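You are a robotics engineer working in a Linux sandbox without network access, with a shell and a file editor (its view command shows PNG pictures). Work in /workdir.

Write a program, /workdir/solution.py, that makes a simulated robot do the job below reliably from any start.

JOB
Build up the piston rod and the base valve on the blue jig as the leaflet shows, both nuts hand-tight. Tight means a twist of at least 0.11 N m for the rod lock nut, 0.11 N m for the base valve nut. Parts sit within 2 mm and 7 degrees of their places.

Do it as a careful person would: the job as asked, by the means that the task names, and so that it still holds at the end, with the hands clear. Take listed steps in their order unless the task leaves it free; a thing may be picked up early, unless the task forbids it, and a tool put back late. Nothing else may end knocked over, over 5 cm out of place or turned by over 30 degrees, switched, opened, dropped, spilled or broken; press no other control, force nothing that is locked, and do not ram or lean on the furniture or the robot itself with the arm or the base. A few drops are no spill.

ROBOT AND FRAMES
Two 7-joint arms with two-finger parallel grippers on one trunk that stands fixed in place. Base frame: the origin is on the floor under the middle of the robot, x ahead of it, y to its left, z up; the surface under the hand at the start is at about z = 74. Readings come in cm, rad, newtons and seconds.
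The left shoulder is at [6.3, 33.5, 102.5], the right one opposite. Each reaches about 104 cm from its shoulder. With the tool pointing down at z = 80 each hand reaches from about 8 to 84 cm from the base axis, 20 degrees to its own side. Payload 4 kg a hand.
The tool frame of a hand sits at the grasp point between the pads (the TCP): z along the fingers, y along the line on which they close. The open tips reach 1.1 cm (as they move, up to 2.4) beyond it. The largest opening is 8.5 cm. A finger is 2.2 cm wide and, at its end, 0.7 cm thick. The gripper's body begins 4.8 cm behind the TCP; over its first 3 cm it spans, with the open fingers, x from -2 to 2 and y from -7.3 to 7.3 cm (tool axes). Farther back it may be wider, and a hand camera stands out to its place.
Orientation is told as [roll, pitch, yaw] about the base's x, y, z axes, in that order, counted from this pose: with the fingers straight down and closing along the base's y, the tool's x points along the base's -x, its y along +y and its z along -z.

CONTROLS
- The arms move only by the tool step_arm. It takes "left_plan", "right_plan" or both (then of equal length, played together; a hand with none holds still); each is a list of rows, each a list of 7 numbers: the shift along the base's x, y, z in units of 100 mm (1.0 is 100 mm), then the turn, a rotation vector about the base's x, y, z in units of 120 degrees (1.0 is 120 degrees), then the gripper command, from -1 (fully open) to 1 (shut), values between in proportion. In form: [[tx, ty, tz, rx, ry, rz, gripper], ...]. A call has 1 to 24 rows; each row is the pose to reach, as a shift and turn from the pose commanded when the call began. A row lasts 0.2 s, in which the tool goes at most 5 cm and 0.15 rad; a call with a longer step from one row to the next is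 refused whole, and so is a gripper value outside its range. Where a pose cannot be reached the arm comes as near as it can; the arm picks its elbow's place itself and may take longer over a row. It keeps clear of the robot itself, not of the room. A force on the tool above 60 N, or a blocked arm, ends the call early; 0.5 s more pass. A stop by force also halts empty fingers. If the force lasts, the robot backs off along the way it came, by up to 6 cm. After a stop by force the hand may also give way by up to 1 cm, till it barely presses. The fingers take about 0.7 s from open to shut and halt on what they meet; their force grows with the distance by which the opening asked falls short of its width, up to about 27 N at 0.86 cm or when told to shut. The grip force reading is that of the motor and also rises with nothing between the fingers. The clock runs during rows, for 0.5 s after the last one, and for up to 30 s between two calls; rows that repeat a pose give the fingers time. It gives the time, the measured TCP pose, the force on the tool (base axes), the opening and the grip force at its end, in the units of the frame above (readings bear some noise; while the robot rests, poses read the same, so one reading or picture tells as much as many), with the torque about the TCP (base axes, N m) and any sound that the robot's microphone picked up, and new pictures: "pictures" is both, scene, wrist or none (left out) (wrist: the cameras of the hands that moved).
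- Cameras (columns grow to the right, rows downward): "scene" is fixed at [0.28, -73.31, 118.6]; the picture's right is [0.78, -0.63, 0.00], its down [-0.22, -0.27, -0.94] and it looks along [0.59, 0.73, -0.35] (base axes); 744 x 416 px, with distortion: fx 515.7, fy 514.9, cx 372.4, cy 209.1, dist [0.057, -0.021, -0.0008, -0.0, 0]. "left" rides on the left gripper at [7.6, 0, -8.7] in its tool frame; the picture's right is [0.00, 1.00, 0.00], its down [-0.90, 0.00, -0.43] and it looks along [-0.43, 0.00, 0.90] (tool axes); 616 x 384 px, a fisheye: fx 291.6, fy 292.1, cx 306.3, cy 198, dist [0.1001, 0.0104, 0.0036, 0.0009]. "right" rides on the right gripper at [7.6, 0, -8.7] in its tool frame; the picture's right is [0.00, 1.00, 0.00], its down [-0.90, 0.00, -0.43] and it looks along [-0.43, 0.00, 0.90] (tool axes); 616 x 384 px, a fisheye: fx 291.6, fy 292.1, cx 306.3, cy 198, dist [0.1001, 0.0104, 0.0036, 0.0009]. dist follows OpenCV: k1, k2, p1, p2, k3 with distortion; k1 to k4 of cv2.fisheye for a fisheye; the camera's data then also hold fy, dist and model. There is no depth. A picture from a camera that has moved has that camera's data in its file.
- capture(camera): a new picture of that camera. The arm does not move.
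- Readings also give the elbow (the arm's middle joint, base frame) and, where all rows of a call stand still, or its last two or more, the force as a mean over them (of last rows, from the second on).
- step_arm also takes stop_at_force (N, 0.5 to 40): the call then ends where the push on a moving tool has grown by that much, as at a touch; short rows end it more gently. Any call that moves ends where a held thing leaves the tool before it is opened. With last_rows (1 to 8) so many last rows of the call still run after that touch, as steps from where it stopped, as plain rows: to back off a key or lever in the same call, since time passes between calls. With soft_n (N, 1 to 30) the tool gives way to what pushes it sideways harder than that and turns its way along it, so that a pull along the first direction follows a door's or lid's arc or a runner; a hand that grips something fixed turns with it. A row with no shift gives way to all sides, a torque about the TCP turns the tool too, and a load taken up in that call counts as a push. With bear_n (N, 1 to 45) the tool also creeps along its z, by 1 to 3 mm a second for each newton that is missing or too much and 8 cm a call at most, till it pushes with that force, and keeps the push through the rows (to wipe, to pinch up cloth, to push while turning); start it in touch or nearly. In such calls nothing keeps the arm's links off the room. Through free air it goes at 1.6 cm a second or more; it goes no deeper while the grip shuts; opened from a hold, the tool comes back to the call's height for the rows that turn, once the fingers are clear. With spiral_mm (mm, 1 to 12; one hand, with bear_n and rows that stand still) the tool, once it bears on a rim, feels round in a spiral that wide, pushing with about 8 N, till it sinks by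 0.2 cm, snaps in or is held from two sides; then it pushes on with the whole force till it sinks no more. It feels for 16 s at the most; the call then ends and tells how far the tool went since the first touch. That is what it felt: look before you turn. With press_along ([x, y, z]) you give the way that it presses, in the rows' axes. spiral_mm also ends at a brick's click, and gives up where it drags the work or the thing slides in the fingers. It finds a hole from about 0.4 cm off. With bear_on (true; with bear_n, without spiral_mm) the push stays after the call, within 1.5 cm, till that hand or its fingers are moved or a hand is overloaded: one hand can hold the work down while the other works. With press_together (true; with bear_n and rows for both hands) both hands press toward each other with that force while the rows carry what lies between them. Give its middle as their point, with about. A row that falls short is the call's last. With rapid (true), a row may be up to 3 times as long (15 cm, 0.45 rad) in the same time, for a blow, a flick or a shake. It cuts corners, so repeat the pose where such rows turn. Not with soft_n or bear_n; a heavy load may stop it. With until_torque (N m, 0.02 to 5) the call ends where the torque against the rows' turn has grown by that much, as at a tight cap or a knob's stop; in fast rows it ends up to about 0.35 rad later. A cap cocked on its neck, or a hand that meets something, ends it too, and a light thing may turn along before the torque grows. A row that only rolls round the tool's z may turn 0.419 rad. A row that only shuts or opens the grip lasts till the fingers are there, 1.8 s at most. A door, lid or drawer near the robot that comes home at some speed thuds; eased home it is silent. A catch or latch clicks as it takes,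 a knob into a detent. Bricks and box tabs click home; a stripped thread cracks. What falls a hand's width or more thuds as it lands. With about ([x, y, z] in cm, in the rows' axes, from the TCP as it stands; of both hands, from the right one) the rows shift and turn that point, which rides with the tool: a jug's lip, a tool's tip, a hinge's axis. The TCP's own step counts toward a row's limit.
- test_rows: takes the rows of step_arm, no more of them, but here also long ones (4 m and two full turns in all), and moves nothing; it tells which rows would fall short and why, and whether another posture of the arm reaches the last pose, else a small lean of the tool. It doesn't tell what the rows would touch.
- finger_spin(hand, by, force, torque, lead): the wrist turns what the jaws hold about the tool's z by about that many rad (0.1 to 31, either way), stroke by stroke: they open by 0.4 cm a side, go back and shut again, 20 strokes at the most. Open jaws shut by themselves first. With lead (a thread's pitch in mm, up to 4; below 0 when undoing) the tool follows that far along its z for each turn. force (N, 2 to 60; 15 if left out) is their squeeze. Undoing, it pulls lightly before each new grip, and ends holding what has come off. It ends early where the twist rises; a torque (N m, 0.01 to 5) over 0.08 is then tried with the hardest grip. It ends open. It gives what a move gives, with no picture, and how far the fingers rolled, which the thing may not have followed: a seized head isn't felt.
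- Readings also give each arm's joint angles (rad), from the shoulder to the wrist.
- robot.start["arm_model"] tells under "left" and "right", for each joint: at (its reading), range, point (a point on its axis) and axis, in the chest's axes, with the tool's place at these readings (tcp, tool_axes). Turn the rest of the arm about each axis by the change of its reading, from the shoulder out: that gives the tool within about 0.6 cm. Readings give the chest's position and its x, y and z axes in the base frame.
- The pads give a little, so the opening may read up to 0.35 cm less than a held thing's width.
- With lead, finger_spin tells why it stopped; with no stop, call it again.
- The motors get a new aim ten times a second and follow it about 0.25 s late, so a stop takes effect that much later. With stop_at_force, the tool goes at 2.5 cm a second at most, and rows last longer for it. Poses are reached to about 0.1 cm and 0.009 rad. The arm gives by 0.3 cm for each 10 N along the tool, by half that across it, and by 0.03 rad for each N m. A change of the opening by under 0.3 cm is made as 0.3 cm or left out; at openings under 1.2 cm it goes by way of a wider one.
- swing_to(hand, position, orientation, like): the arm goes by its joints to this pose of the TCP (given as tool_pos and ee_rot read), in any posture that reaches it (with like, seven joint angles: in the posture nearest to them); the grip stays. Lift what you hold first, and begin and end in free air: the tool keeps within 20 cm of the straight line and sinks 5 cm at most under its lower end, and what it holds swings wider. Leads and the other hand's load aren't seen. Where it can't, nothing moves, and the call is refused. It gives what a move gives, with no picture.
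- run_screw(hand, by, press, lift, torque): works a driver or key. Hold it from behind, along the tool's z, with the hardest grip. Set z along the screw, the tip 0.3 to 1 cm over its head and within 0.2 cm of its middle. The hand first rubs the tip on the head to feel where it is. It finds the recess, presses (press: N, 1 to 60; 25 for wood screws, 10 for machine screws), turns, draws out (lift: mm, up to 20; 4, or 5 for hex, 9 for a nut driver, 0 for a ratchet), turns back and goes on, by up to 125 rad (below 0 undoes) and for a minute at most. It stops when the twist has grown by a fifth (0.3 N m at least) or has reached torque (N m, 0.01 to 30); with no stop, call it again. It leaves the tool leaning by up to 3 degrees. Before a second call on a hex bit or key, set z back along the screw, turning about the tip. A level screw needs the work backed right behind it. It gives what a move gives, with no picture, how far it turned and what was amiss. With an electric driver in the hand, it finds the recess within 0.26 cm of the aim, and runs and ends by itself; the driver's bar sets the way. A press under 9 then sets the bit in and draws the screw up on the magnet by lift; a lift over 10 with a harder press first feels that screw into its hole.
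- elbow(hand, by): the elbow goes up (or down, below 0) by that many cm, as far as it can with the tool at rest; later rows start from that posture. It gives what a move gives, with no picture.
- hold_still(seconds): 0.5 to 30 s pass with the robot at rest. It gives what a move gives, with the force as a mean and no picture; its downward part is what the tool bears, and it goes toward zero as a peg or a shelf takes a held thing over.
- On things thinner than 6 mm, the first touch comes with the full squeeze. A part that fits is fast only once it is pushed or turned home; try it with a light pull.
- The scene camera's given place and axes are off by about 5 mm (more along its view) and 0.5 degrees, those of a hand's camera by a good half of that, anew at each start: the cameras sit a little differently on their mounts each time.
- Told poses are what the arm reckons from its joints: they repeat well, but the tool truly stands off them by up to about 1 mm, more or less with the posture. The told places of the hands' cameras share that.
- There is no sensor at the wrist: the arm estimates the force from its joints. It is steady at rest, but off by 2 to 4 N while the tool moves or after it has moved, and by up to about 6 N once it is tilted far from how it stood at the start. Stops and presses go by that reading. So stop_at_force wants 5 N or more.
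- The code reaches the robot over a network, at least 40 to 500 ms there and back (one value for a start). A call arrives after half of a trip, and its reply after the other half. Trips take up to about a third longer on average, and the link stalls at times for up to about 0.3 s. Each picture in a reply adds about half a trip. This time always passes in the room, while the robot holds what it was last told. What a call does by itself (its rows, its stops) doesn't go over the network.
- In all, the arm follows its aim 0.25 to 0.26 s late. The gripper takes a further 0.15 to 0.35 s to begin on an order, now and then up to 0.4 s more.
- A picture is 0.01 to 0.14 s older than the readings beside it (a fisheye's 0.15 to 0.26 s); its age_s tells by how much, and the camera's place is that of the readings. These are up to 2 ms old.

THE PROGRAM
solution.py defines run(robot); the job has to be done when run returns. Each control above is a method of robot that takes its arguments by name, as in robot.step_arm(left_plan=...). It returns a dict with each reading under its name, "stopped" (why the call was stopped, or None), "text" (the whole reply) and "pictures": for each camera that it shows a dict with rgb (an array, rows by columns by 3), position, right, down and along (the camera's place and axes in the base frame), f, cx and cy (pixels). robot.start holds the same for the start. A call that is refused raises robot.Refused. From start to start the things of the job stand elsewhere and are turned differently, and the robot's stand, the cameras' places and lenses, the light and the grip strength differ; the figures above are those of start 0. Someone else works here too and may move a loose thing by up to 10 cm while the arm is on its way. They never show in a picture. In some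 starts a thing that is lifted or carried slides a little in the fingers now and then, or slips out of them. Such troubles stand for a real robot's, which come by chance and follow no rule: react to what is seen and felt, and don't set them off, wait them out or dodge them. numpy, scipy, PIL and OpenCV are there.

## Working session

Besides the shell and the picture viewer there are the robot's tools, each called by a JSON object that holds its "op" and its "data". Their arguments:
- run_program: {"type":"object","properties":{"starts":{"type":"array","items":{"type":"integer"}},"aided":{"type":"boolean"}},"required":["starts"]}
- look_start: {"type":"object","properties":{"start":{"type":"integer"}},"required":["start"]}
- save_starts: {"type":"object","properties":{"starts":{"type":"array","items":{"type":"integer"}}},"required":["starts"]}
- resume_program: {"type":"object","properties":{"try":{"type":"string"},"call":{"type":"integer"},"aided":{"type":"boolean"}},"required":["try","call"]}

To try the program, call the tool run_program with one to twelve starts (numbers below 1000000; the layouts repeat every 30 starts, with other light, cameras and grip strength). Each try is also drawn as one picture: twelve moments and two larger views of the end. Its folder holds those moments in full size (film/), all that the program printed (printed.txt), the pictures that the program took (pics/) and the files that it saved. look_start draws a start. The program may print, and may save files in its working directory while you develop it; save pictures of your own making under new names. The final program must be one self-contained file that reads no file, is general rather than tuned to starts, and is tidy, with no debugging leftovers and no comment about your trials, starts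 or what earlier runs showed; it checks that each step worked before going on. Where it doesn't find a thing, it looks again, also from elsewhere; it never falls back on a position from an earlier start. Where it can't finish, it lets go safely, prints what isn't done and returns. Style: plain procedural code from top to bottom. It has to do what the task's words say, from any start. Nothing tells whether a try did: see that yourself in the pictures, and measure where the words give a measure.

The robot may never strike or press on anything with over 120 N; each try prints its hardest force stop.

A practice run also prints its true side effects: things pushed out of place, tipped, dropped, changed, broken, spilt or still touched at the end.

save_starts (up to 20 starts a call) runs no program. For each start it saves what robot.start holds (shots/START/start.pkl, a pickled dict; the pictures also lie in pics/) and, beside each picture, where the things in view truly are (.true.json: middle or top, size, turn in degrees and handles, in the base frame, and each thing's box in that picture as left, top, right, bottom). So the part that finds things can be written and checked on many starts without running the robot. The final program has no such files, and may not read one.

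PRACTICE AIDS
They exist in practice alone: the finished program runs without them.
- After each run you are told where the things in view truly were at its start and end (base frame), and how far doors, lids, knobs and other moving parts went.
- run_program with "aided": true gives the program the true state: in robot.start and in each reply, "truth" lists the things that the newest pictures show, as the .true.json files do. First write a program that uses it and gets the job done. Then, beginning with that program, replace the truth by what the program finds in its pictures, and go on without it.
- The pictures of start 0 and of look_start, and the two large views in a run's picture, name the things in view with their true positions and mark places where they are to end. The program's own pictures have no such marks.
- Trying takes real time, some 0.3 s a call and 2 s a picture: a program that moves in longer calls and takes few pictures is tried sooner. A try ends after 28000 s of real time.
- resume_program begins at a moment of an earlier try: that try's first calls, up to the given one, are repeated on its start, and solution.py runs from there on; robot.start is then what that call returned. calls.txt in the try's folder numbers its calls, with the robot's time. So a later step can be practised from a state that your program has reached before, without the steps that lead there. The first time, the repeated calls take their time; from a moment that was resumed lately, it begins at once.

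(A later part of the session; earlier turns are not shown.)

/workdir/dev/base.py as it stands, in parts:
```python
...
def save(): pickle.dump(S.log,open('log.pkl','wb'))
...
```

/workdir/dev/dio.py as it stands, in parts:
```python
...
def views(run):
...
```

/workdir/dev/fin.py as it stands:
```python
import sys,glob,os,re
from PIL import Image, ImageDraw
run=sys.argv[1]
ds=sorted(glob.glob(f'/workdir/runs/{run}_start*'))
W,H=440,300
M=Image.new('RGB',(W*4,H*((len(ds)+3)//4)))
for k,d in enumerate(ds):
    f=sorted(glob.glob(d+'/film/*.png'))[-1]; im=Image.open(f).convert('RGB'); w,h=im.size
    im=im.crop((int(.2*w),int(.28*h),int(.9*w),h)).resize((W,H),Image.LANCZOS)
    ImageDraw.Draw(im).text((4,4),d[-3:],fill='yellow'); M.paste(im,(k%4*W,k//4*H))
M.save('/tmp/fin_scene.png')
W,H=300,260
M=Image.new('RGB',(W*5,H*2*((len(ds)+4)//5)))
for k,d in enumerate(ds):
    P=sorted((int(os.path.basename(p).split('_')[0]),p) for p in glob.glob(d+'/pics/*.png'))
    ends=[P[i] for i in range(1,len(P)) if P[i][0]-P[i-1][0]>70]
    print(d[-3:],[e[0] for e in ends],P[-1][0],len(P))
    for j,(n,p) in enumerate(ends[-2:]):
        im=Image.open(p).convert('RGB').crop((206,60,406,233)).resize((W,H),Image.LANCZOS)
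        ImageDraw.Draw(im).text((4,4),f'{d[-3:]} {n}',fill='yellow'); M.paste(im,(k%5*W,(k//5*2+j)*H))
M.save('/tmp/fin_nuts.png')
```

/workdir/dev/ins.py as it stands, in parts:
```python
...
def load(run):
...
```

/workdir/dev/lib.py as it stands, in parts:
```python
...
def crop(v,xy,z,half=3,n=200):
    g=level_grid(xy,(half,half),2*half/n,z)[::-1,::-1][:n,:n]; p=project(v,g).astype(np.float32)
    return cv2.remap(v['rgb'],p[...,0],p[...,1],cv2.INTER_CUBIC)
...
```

View /tmp/fin_scene.png

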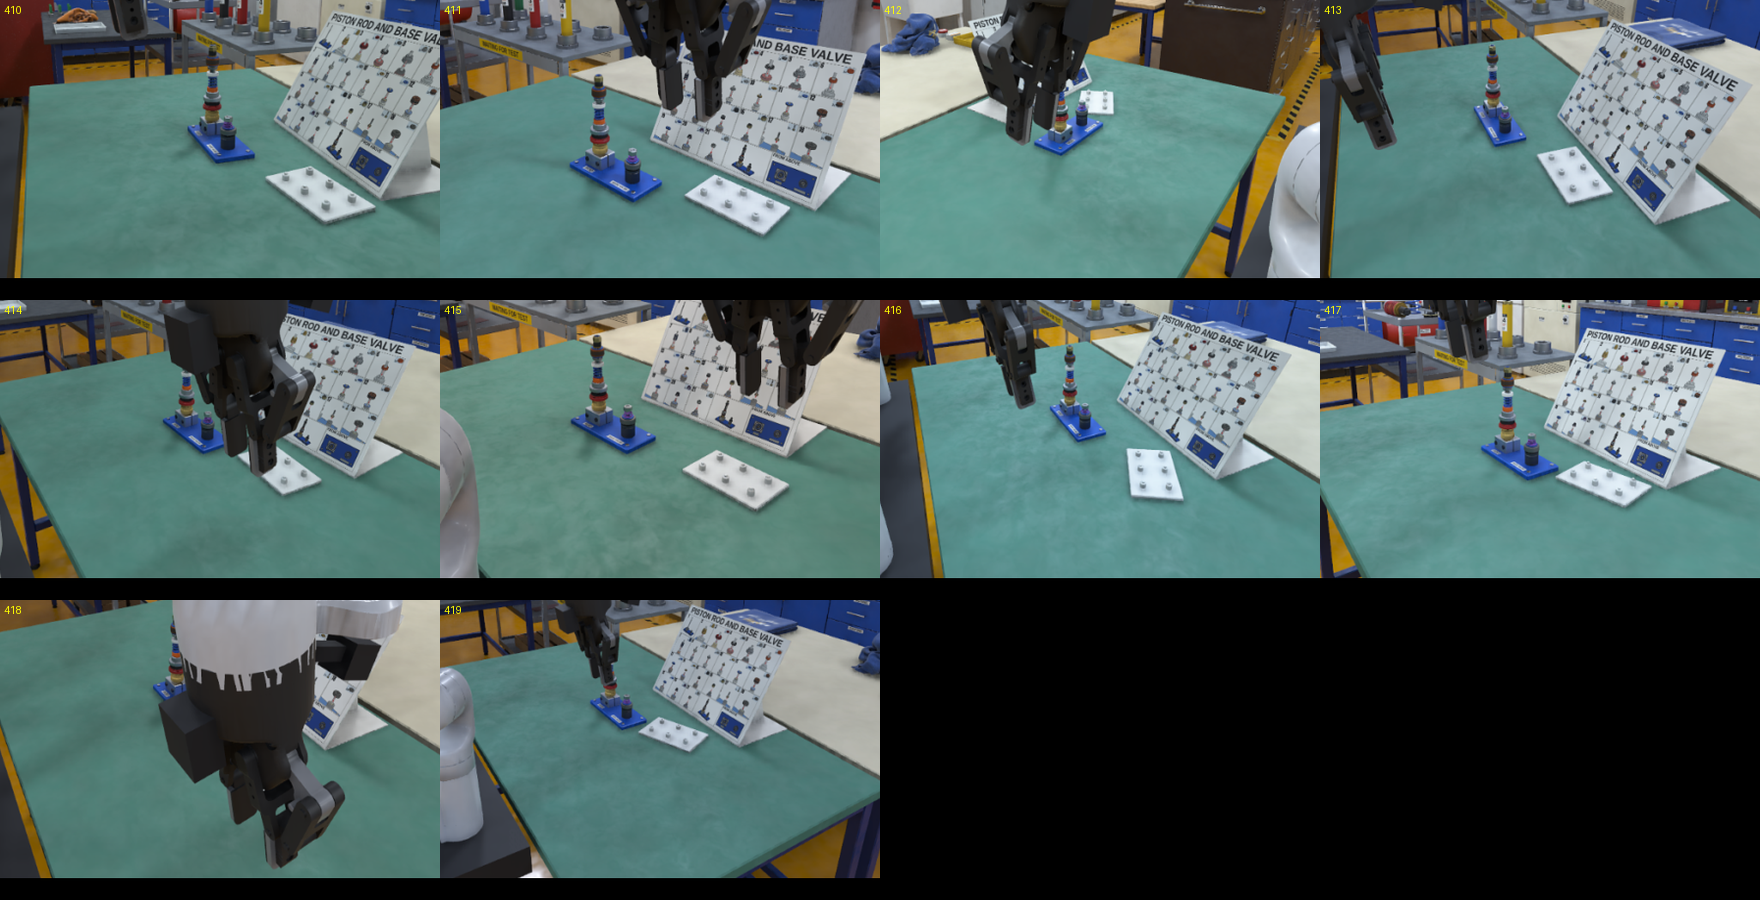

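View /tmp/fin_nuts.png

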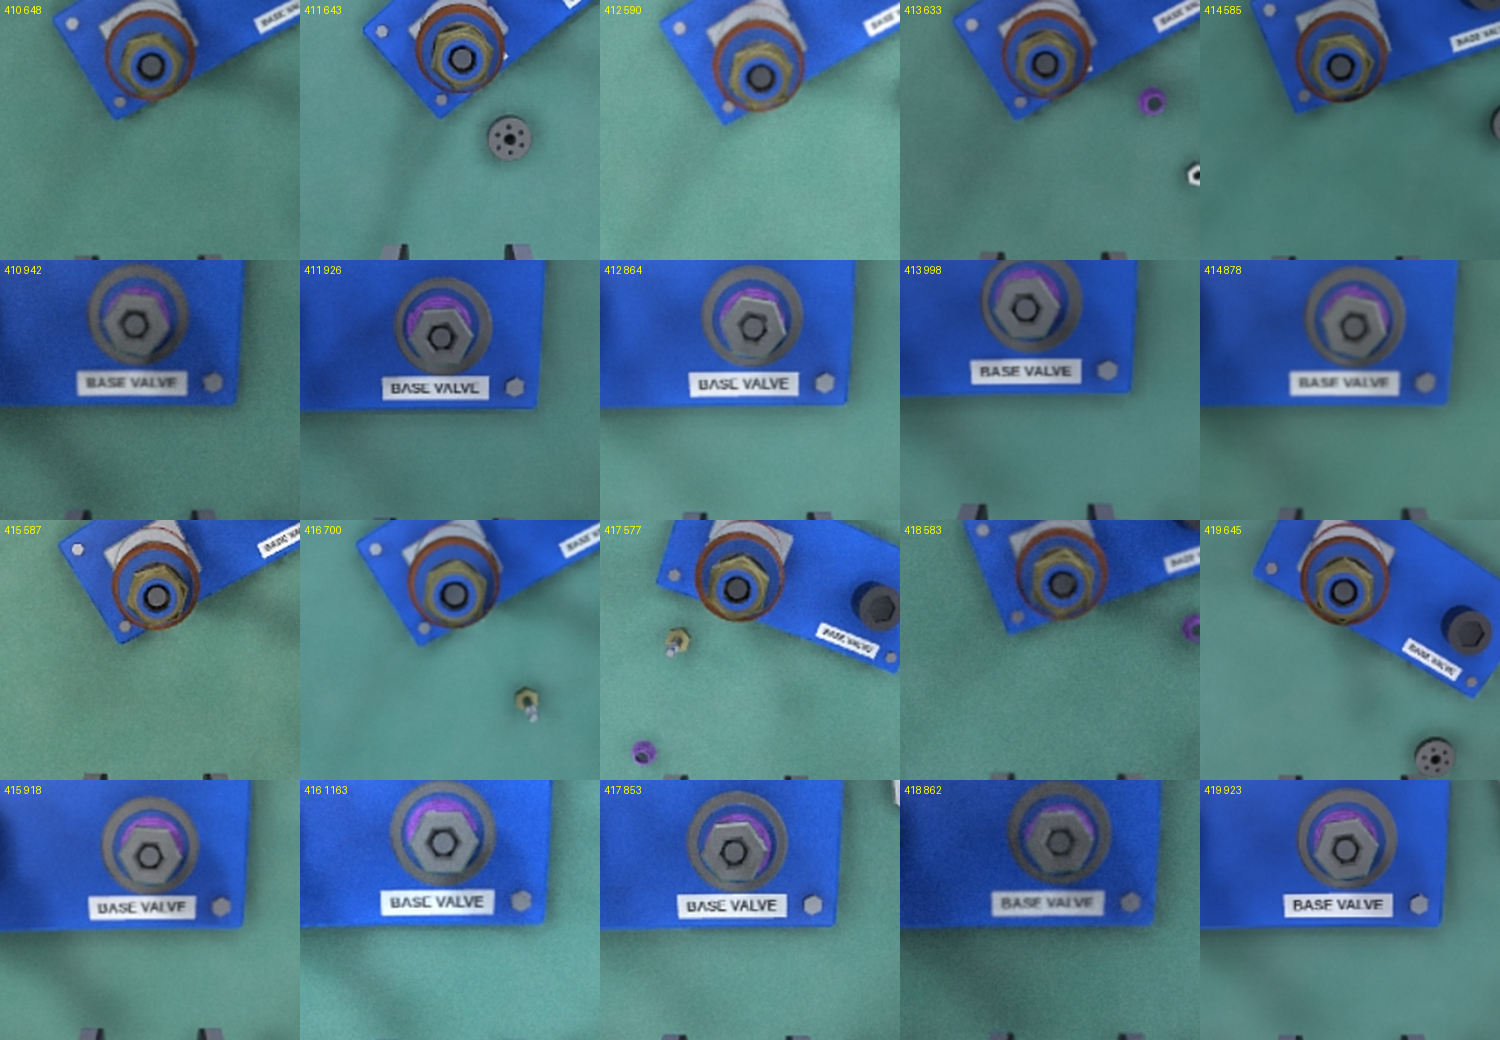

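```bash
cd /workdir/dev; cat tail.py; cat /workdir/runs/043_start410/pics/942_right.json; ls /workdir/runs | tail -30; ls /workdir/dev | tr '\n' ' '
```

```text
Run 025: cone: upright hand, preset opening 1.95, lower in .05 steps until finger_force>=1.5 (z~.15-.25 over touch) held 4/4 starts for 20 s; force jumps to 18 N (loses it) if shortfall >~.12; t38 wedge held 3/4.
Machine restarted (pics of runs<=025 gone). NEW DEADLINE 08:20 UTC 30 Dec
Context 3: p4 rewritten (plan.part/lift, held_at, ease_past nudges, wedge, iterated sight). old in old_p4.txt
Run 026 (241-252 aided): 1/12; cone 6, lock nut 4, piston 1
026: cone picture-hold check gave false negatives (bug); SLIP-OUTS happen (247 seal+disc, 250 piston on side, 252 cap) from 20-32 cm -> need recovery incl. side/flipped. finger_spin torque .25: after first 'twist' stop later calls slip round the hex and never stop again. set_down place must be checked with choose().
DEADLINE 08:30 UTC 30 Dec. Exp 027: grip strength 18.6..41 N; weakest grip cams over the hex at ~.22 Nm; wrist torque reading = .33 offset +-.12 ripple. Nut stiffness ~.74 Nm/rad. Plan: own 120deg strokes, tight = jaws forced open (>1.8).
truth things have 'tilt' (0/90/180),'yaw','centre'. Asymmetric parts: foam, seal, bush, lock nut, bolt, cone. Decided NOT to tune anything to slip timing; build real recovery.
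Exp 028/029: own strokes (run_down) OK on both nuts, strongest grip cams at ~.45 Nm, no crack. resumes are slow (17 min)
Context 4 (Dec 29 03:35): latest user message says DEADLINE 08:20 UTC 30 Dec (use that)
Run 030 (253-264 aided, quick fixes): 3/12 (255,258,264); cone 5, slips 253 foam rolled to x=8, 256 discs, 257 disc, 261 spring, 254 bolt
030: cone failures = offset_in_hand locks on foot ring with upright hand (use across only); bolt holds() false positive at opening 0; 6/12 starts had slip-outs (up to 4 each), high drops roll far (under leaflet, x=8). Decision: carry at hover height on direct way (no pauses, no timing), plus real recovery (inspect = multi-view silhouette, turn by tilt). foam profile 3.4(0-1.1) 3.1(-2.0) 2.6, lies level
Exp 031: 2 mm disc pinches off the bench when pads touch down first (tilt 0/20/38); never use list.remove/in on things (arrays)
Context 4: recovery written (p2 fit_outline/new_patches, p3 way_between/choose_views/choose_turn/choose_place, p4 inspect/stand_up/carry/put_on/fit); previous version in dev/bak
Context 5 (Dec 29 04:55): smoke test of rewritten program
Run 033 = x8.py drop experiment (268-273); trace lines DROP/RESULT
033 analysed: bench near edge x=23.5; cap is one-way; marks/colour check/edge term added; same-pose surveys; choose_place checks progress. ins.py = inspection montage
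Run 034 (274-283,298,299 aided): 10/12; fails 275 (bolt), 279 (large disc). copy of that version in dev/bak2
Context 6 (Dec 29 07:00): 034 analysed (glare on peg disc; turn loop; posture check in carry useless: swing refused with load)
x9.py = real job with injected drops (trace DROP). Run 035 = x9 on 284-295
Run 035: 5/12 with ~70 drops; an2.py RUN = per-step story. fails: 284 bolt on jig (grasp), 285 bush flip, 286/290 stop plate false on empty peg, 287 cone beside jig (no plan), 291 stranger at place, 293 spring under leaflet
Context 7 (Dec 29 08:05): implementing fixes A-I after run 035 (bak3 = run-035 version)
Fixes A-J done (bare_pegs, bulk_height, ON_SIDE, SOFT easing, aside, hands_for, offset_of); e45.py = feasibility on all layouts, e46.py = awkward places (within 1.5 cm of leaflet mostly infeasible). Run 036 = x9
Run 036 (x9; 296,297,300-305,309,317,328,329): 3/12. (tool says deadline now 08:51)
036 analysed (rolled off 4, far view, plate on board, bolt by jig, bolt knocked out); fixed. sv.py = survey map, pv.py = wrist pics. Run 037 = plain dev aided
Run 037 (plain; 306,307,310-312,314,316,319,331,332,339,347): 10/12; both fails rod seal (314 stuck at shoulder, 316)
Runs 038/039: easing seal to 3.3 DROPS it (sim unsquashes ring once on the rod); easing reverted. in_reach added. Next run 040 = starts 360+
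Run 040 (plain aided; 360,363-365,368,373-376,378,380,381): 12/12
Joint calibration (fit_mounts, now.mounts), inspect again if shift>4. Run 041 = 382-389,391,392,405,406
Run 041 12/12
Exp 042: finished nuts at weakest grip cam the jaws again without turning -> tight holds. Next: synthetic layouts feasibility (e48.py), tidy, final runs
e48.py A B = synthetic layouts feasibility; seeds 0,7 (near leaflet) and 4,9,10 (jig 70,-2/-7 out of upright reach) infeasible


# ======== dev only
import pickle as _pk, traceback as _tb
np.set_printoptions(precision=2,suppress=True,linewidth=250,legacy='1.25')
_LOG=[]; _TR=[]; _ST=[]; _N=[0]; _TRUTH=[None]; _TARGET=[None]
def _s(x):
    if isinstance(x,dict): return 'view' if 'rgb' in x else 'dict'
    if isinstance(x,SimpleNamespace) and hasattr(x,'take'): return f'<{x.thing.name} {x.thing.xy} {x.hand} t{x.tilt} {x.take:.0f}/{x.put:.0f} post {getattr(x,"post",None)}>'
    if isinstance(x,SimpleNamespace) and hasattr(x,'way'): return f'<turn {x.thing.name} {x.hand} grip {x.way[-1]} -> t{x.tilt:.0f} w{x.width} pt {x.point} rest {x.rest:.2f}>'
    if isinstance(x,SimpleNamespace) and hasattr(x,'lean'): return f'<{x.name} {x.xy} foot {x.foot:.1f} lean {_s(x.lean)} to {x.toward:.0f}>'
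    if isinstance(x,SimpleNamespace): return '<'+' '.join(f'{k}={_s(v)}' for k,v in vars(x).items())+'>'
    if isinstance(x,(list,tuple)): return '('+','.join(_s(v) for v in x[:8])+')'
    if isinstance(x,(float,np.floating)): return '%.2f'%x
    return str(x)
def _t(s): _TR.append('%4d %6.1f %s%s'%(_N[0],now.reply['clock'],' '*len(_ST),s))
def _true(name,xy):
    return ' '.join(f"{t['name']} {t['centre']} yaw {t['yaw']} tilt {t.get('tilt')}" for t in (_TRUTH[0] or []) if np.hypot(*np.subtract(t['centre'][:2],xy))<3.5)
def _wrap(n,enter=False):
    f=globals()[n]
    def g(*a,**k):
        if enter: _t(f'>{n} {_s(a)}')
        _ST.append(n)
        if n=='inspect': _TARGET[0]=(a[0].name,a[0].xy.copy(),_N[0])
        try: r=f(*a,**k)
        finally: _ST.pop()
        _t(f'{n} {"" if enter else _s(a)} -> {_s(r) if n!="survey" else ""}')
        if n=='take_stock': _t('stock '+' '.join(f'{t.name}{t.xy}{"" if t.lean==0 else t.lean}' for t in now.things)+f' board {_s(now.board)} leaflet {_s(now.leaflet)}')
        if n=='fit_outline': _t('truth '+_true(a[1],a[2]))
        if n=='carry': h=a[0].hand; _t(f'elbow off {np.array(now.reply[h+"_elbow"])-arm_posture(h,pose_of(h))[2]} joints {now.reply[h+"_joint angles"]-arm_posture(h,pose_of(h))[0]}')
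        return r
    globals()[n]=g
for _n in ('fit','take','set_down','wedge','thread_on','screw_on','grasp','survey','inspect','put_on'): _wrap(_n,True)
for _n in ('choose','fit_mounts','take_stock','sight','part_centre','face_share','corner_heading','offset_in_hand','ease_past','holds','strangers_near','carry','way_between','choose_turn','choose_place','fit_outline'): _wrap(_n)
_look=look
def look(hand):
    v=_look(hand); _LOG.append(dict({k:x for k,x in v.items() if k not in('rgb','tone')},clock=now.reply['clock'],call=_N[0],truth=_TRUTH[0],tag=_ST[-1] if _ST else '',step=now.todo[0] if now.todo else None,sighted=dict(now.sighted),jig=getattr(now,'jig',None),board=getattr(now,'board',None),mount=dict(now.mounts),target=_TARGET[0],sum=int(v['rgb'].astype(np.int64).sum()))); return v
_lower=lower
def lower(hand,pose,step,force):
    ok=_lower(hand,pose,step,force)
    if not ok or _ST[-1:]==['wedge']: _t(f'lower{"" if ok else "!"} {hand} want {pose} at {pose_of(hand)} F {now.reply[hand+"_ft_force"]} w {opening(hand)} g {now.reply[hand+"_finger_force"]} {(now.reply["stopped"] or "")[:70]}')
    return ok
_move=move
def move(hand,*t,**k):
    ok=_move(hand,*t,**k)
    if not ok: _t(f'move! {hand} want {np.array(t[-1])} at {pose_of(hand)} F {now.reply[hand+"_ft_force"]} w {opening(hand)} {(now.reply["stopped"] or "")[:110]}')
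    return ok
class _Robot:
    def __init__(s,r): s.r=r; s.Refused=r.Refused; s.start=r.start
    def __getattr__(s,n):
        def g(**k):
            _N[0]+=1
            try: r=getattr(s.r,n)(**k)
            except s.Refused as e: _t(f'REFUSED {n} {str(k)[:200]} {str(e)[:300]}'); raise
            _TRUTH[0]=r.pop('truth',None)
            x=[l for l in r['text'].split('\n') if l and not l.startswith(('left_','right_','chest','clock','left joints','right joints','stopped in'))]
            if n=='finger_spin': h=k['hand']; _t(f'spin {r[h+"_tool_pos"]} yaw {np.degrees(r[h+"_ee_rot"][2]):.0f} F {r[h+"_ft_force"]} w {r[h+"_gripper_width"]} {x}'[:300])
            elif x and not k.get('pictures'): _t(f'text {n} {x}'[:300])
            elif n!='step_arm' and r['stopped']: _t(f'stopped {n} {r["stopped"]}')
            return r
        return g
_run=run
def run(robot):
    try: _run(_Robot(robot))
    except Exception: print(_tb.format_exc()[-900:])
    finally:
        _pk.dump(_LOG,open('views.pkl','wb')); open('trace.txt','w').write('\n'.join(_TR)+'\n')
{"position": [61.67, -2.63, 94.79], "right": [0.0068, -1.0, 0.0013], "down": [-0.9057, -0.0056, 0.4239], "along": [-0.4239, -0.0041, -0.9057], "f": 291.6, "cx": 306.3, "cy": 198.0, "fy": 292.1, "dist": [0.1001, 0.0104, 0.0036, 0.0009], "model": "fisheye", "age_s": 0.185}040_start373
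040_start374
040_start375
040_start376
040_start378
040_start380
040_start381
041_start382
041_start383
041_start384
041_start385
041_start386
041_start387
041_start388
041_start389
041_start391
041_start392
041_start405
041_start406
042_start368
043_start410
043_start411
043_start412
043_start413
043_start414
043_start415
043_start416
043_start417
043_start418
043_start419
NOTES.md an.py an2.py ba.py bak bak2 bak3 bak4 bak5 base.py build.sh chk.py data_run.py dio.py e1.py e10.py e11.py e12.py e13.py e14.py e15.py e16.py e17.py e18.py e19.py e2.py e20.py e21.py e22.py e23.py e24.py e25.py e26.py e27.py e28.py e3.py e30.py e31.py e32.py e33.py e34.py e35.py e36.py e37.py e38.py e39.py e4.py e40.py e41.py e42.py e43.py e44.py e45.py e46.py e47.py e48.py e48a.py e49.py e5.py e50.py e6.py e7.py e8.py e9.py ed.py fin.py fing.py geo.py ins.py lay.pkl lib.py mont.py mounts.pkl old_p2.txt old_p4.txt p1_core.py p2_see.py p3_plan.py p4_job.py pv.py stock.pkl surv.pkl sv.py t1.py t2.py t3.py t4.py tail.py tr.sh x1.py x10.py x11.py x2.py x3.py x4.py x5.py x6.py x7.py x8.py x9.py x_head.py 
```

```bash
cd /workdir/dev
cat > ev.py <<'EOF'
import sys,glob,os,json,numpy as np
run=sys.argv[1]
for d in sorted(glob.glob(f'/workdir/runs/{run}_start*')):
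    P=sorted((int(os.path.basename(p).split('_')[0]),p) for p in glob.glob(d+'/pics/*.json') if 'true' not in p and 'scene' not in p)
    out=[]; prev=None
    for n,p in P:
        j=json.load(open(p)); x,y,z=j['position']
        k='S' if abs(z-117)<.4 else 'i' if min(abs(z-h) for h in (92,100,112))<.15 else 'c' if n<70 else None
        if k and k==prev: out[-1][2]+=1
        elif k: out.append([k,n,1,(round(x),round(y))])
        elif n>=70: out.append(['.',n,1,(round(x),round(y),round(z))])
        prev=k
    print(d[-3:],' '.join(f'{k}{c}@{n}'+(str(w) if k=='i' else '') if k!='.' else '.' for k,n,c,w in out).replace('. ','.'))
EOF
python ev.py 043
```

```text
410 c1@0 S13@0 c10@40 .................i1@217(55, 11) ...............................i5@448(71, 31) S12@460 i5@490(64, 37) ..................................
411 c2@0 S12@6 c10@41 ..................i1@223(55, -3) .........................S12@420 i5@448(56, -37) ........................................
412 c2@0 S12@6 c10@40 ...................i1@224(60, 0) ............................................................
413 c2@0 S12@6 c9@42 .................i1@215(55, 5) ..................S12@356 i5@385(70, 13) .............................S24@694 i5@750(54, -14) ....................
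414 c2@0 S12@6 c10@41 ....................i1@225(60, 14) ...............................................................
415 c2@0 S12@6 c10@41 ...................i1@223(55, 4) .....................................................i8@704(61, -16) ..............
416 c2@0 S12@6 c10@41 ...................i1@230(55, -5) ................S12@363 i5@392(65, -19) ...............S12@513 i5@542(54, 14) ...................S12@783 i5@811(58, -16) S12@824 i5@852(68, -29) .i5@874(68, -29) ...i5@904(68, -29) .........i5@967(42, -14) ............
417 c2@0 S12@6 c8@41 ..................i1@215(60, -4) .............................................................
418 c2@0 S12@6 c10@41 ..................i1@219(54, 19) ................................................................
419 c2@0 S12@6 c10@41 ...S12@98 i5@131(53, 0) ..................i1@289(55, -5) ...............................................................
```

```bash
cd /workdir/dev; cat > ev2.py <<'EOF'
import sys,glob,os,json,numpy as np
from PIL import Image, ImageDraw
run=sys.argv[1]; rows=[]
for d in sorted(glob.glob(f'/workdir/runs/{run}_start*')):
    P=sorted((int(os.path.basename(p).split('_')[0]),p) for p in glob.glob(d+'/pics/*.json') if 'true' not in p and 'scene' not in p)
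    K=[]
    for n,p in P:
        z=json.load(open(p))['position'][2]
        K.append('c' if n<70 else 'S' if abs(z-117)<.4 else 'i' if min(abs(z-h) for h in (92,100,112))<.15 else '.')
    s=''.join(K); import re
    for m in re.finditer(r'S{6,}i*|i{3,}',s):
        a,b=m.span(); first=next((k for k in range(a,b) if s[k]=='i'),min(b,len(P)-1))
        rows.append([(d[-3:],s[k],*P[k]) for k in (a-2,a-1,first)])
W,H=250,200; C=2
M=Image.new('RGB',((W*3+20)*C,H*((len(rows)+C-1)//C)))
for r,row in enumerate(rows):
    for c,(st,k,n,p) in enumerate(row):
        j=json.load(open(p)); im=Image.open(p[:-4]+'png').convert('RGB').crop((156,50,456,290)).resize((W,H),Image.LANCZOS)
        ImageDraw.Draw(im).text((4,4),f'{st} {k} {n} {np.round(j["position"]).astype(int)}',fill='yellow'); M.paste(im,((r%C)*(W*3+20)+c*W,r//C*H))
M.save('/tmp/ev.png'); print(len(rows))
EOF
python ev2.py 043
```

```text
14
```

View /tmp/ev.png

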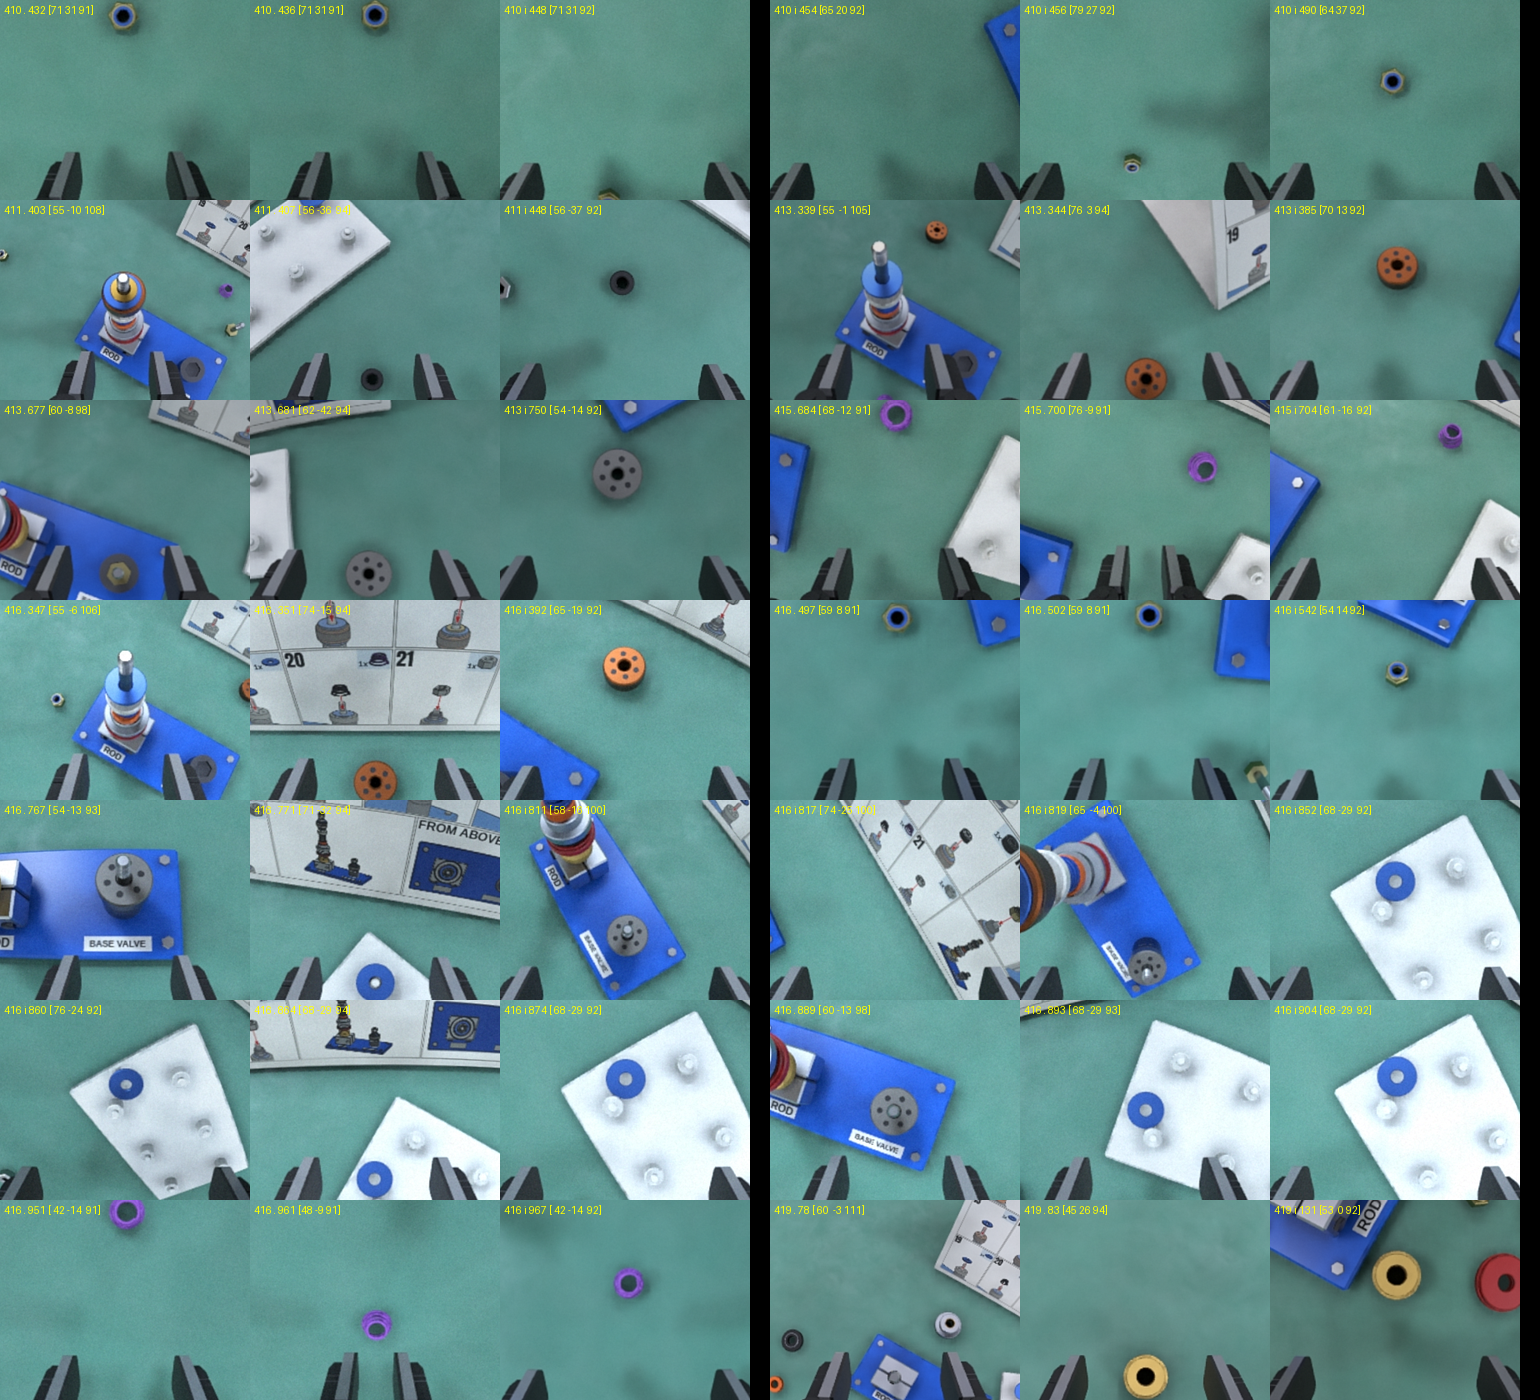

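```bash
cd /workdir/dev; cat > e51.py <<'EOF'
import glob,pickle,numpy as np,collections
np.set_printoptions(precision=2,suppress=True)
worst=collections.defaultdict(lambda:[0,0,99,0,0])
for d in sorted(glob.glob('/workdir/runs/04[01]_*')):
    L=pickle.load(open(d+'/views.pkl','rb'))
    lay=None
    last=[v for v in L if v['step'] and v['step'][0]=='base valve nut']
    # last look = after base nut; also the look after lock nut
    for v in [L[-1]]+[w for w in L if w['step'] and w['step'][0]=='rod lock nut'][-1:]:
        jig=v['jig']; T=v['truth'] or []
        for t in T:
            c=np.array(t['centre'])
            ax=np.array([round(jig[0][0]/5)*5, round(c[1]/2.5)*2.5])
            if np.linalg.norm(c[:2]-jig[0])<7 and c[2]>77:
                w=worst[t['name']]; w[0]=max(w[0],np.linalg.norm(c[:2]-ax)); w[1]=max(w[1],min(t.get('tilt',0),180-t.get('tilt',0))); w[2]=min(w[2],c[2]); w[3]=max(w[3],c[2]); w[4]+=1
print(t)
for k,w in worst.items(): print(f'{k:18s} off {w[0]:.2f} tilt {w[1]} z {w[2]}..{w[3]} n {w[4]}')
EOF
python e51.py; cat x11.py
```

```text
{'name': 'large valve disc', 'centre': [65.0, -7.5, 92.3], 'size': [2.7, 2.7, 0.2], 'yaw': 5.0, 'tilt': 0, 'foot_top_z': [92.2, 92.4]}
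foam buffer        off 0.10 tilt 0 z 79.5..79.5 n 47
striker cap        off 0.10 tilt 0 z 81.3..81.3 n 47
rod seal           off 0.10 tilt 0 z 82.2..82.2 n 47
guide bush         off 0.10 tilt 0 z 83.7..83.7 n 47
rebound bumper     off 0.10 tilt 0 z 85.2..85.2 n 47
top-out spring     off 0.14 tilt 0 z 86.9..86.9 n 47
spring collar      off 0.10 tilt 0 z 88.6..88.6 n 47
stop plate         off 0.10 tilt 0 z 89.9..89.9 n 47
small valve disc   off 0.14 tilt 0 z 90.3..92.6 n 93
large valve disc   off 0.14 tilt 0 z 79.6..92.3 n 118
banded piston      off 0.10 tilt 0 z 91.4..91.4 n 47
spacer sleeve      off 0.14 tilt 0 z 93.2..93.2 n 47
valve body         off 0.10 tilt 0 z 78.9..78.9 n 24

# experiment: twist needed to turn each finished nut on, and the nut's true turn
def _yaw(hand,name):
    r=now.robot.step_arm(**{hand+"_plan":[[0,0,0,0,0,0,now.grip[hand]]]},pictures='wrist')
    t=[t for t in (r.get('truth') or []) if t['name']==name]
    return t[0]['yaw'] if t else None
def run(robot):
    now.robot, now.aim = robot, {}
    for hand in SIDE: note(hand, robot.start)
    now.grip={'left':-1.0,'right':-1.0}
    for name,h,xy,az,foot in NUTS:
        p=pose_for(np.array(xy),foot+0.2,az,0,1.7)
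        _ok=travel(h,entry_over(h,shifted(p,dz=4))); _move(h,shifted(p,dz=3),width=2.9,hold=2); _lower(h,p,0.2,8)
        jaws(h,0); best=None
        for d in range(-30,30,6):
            jaws(h,2.9); _move(h,p+[0,0,0,d,0],hold=1); jaws(h,0)
            if best is None or opening(h)<best[0]: best=(opening(h),d)
        jaws(h,2.9); q=p+[0,0,0,best[1],0]; ref=[]
        for closed in (0,1):
            _move(h,q,hold=1)
            if closed: jaws(h,0)
            out=[]
            for k in range(0,13):
                _move(h,q-[0,0,0,2.5*k,0],hold=3); T=now.reply[h+'_wrist_torque'][2]
                if not closed: ref.append(T)
                else: out.append(f'{2.5*k}:{T-ref[k]:.2f}/w{opening(h):.2f}/y{_yaw(h,name)}')
        print(name,best,'g',now.reply[h+'_finger_force'],' '.join(out),flush=True)
        jaws(h,2.9); _move(h,shifted(pose_of(h),dz=4)); print('after',_yaw(h,name))
NUTS=[('rod lock nut','left',[60.14,-2.48],-30,93.7),('base valve nut','right',[60.1,-12.48],0,80.95)]
```

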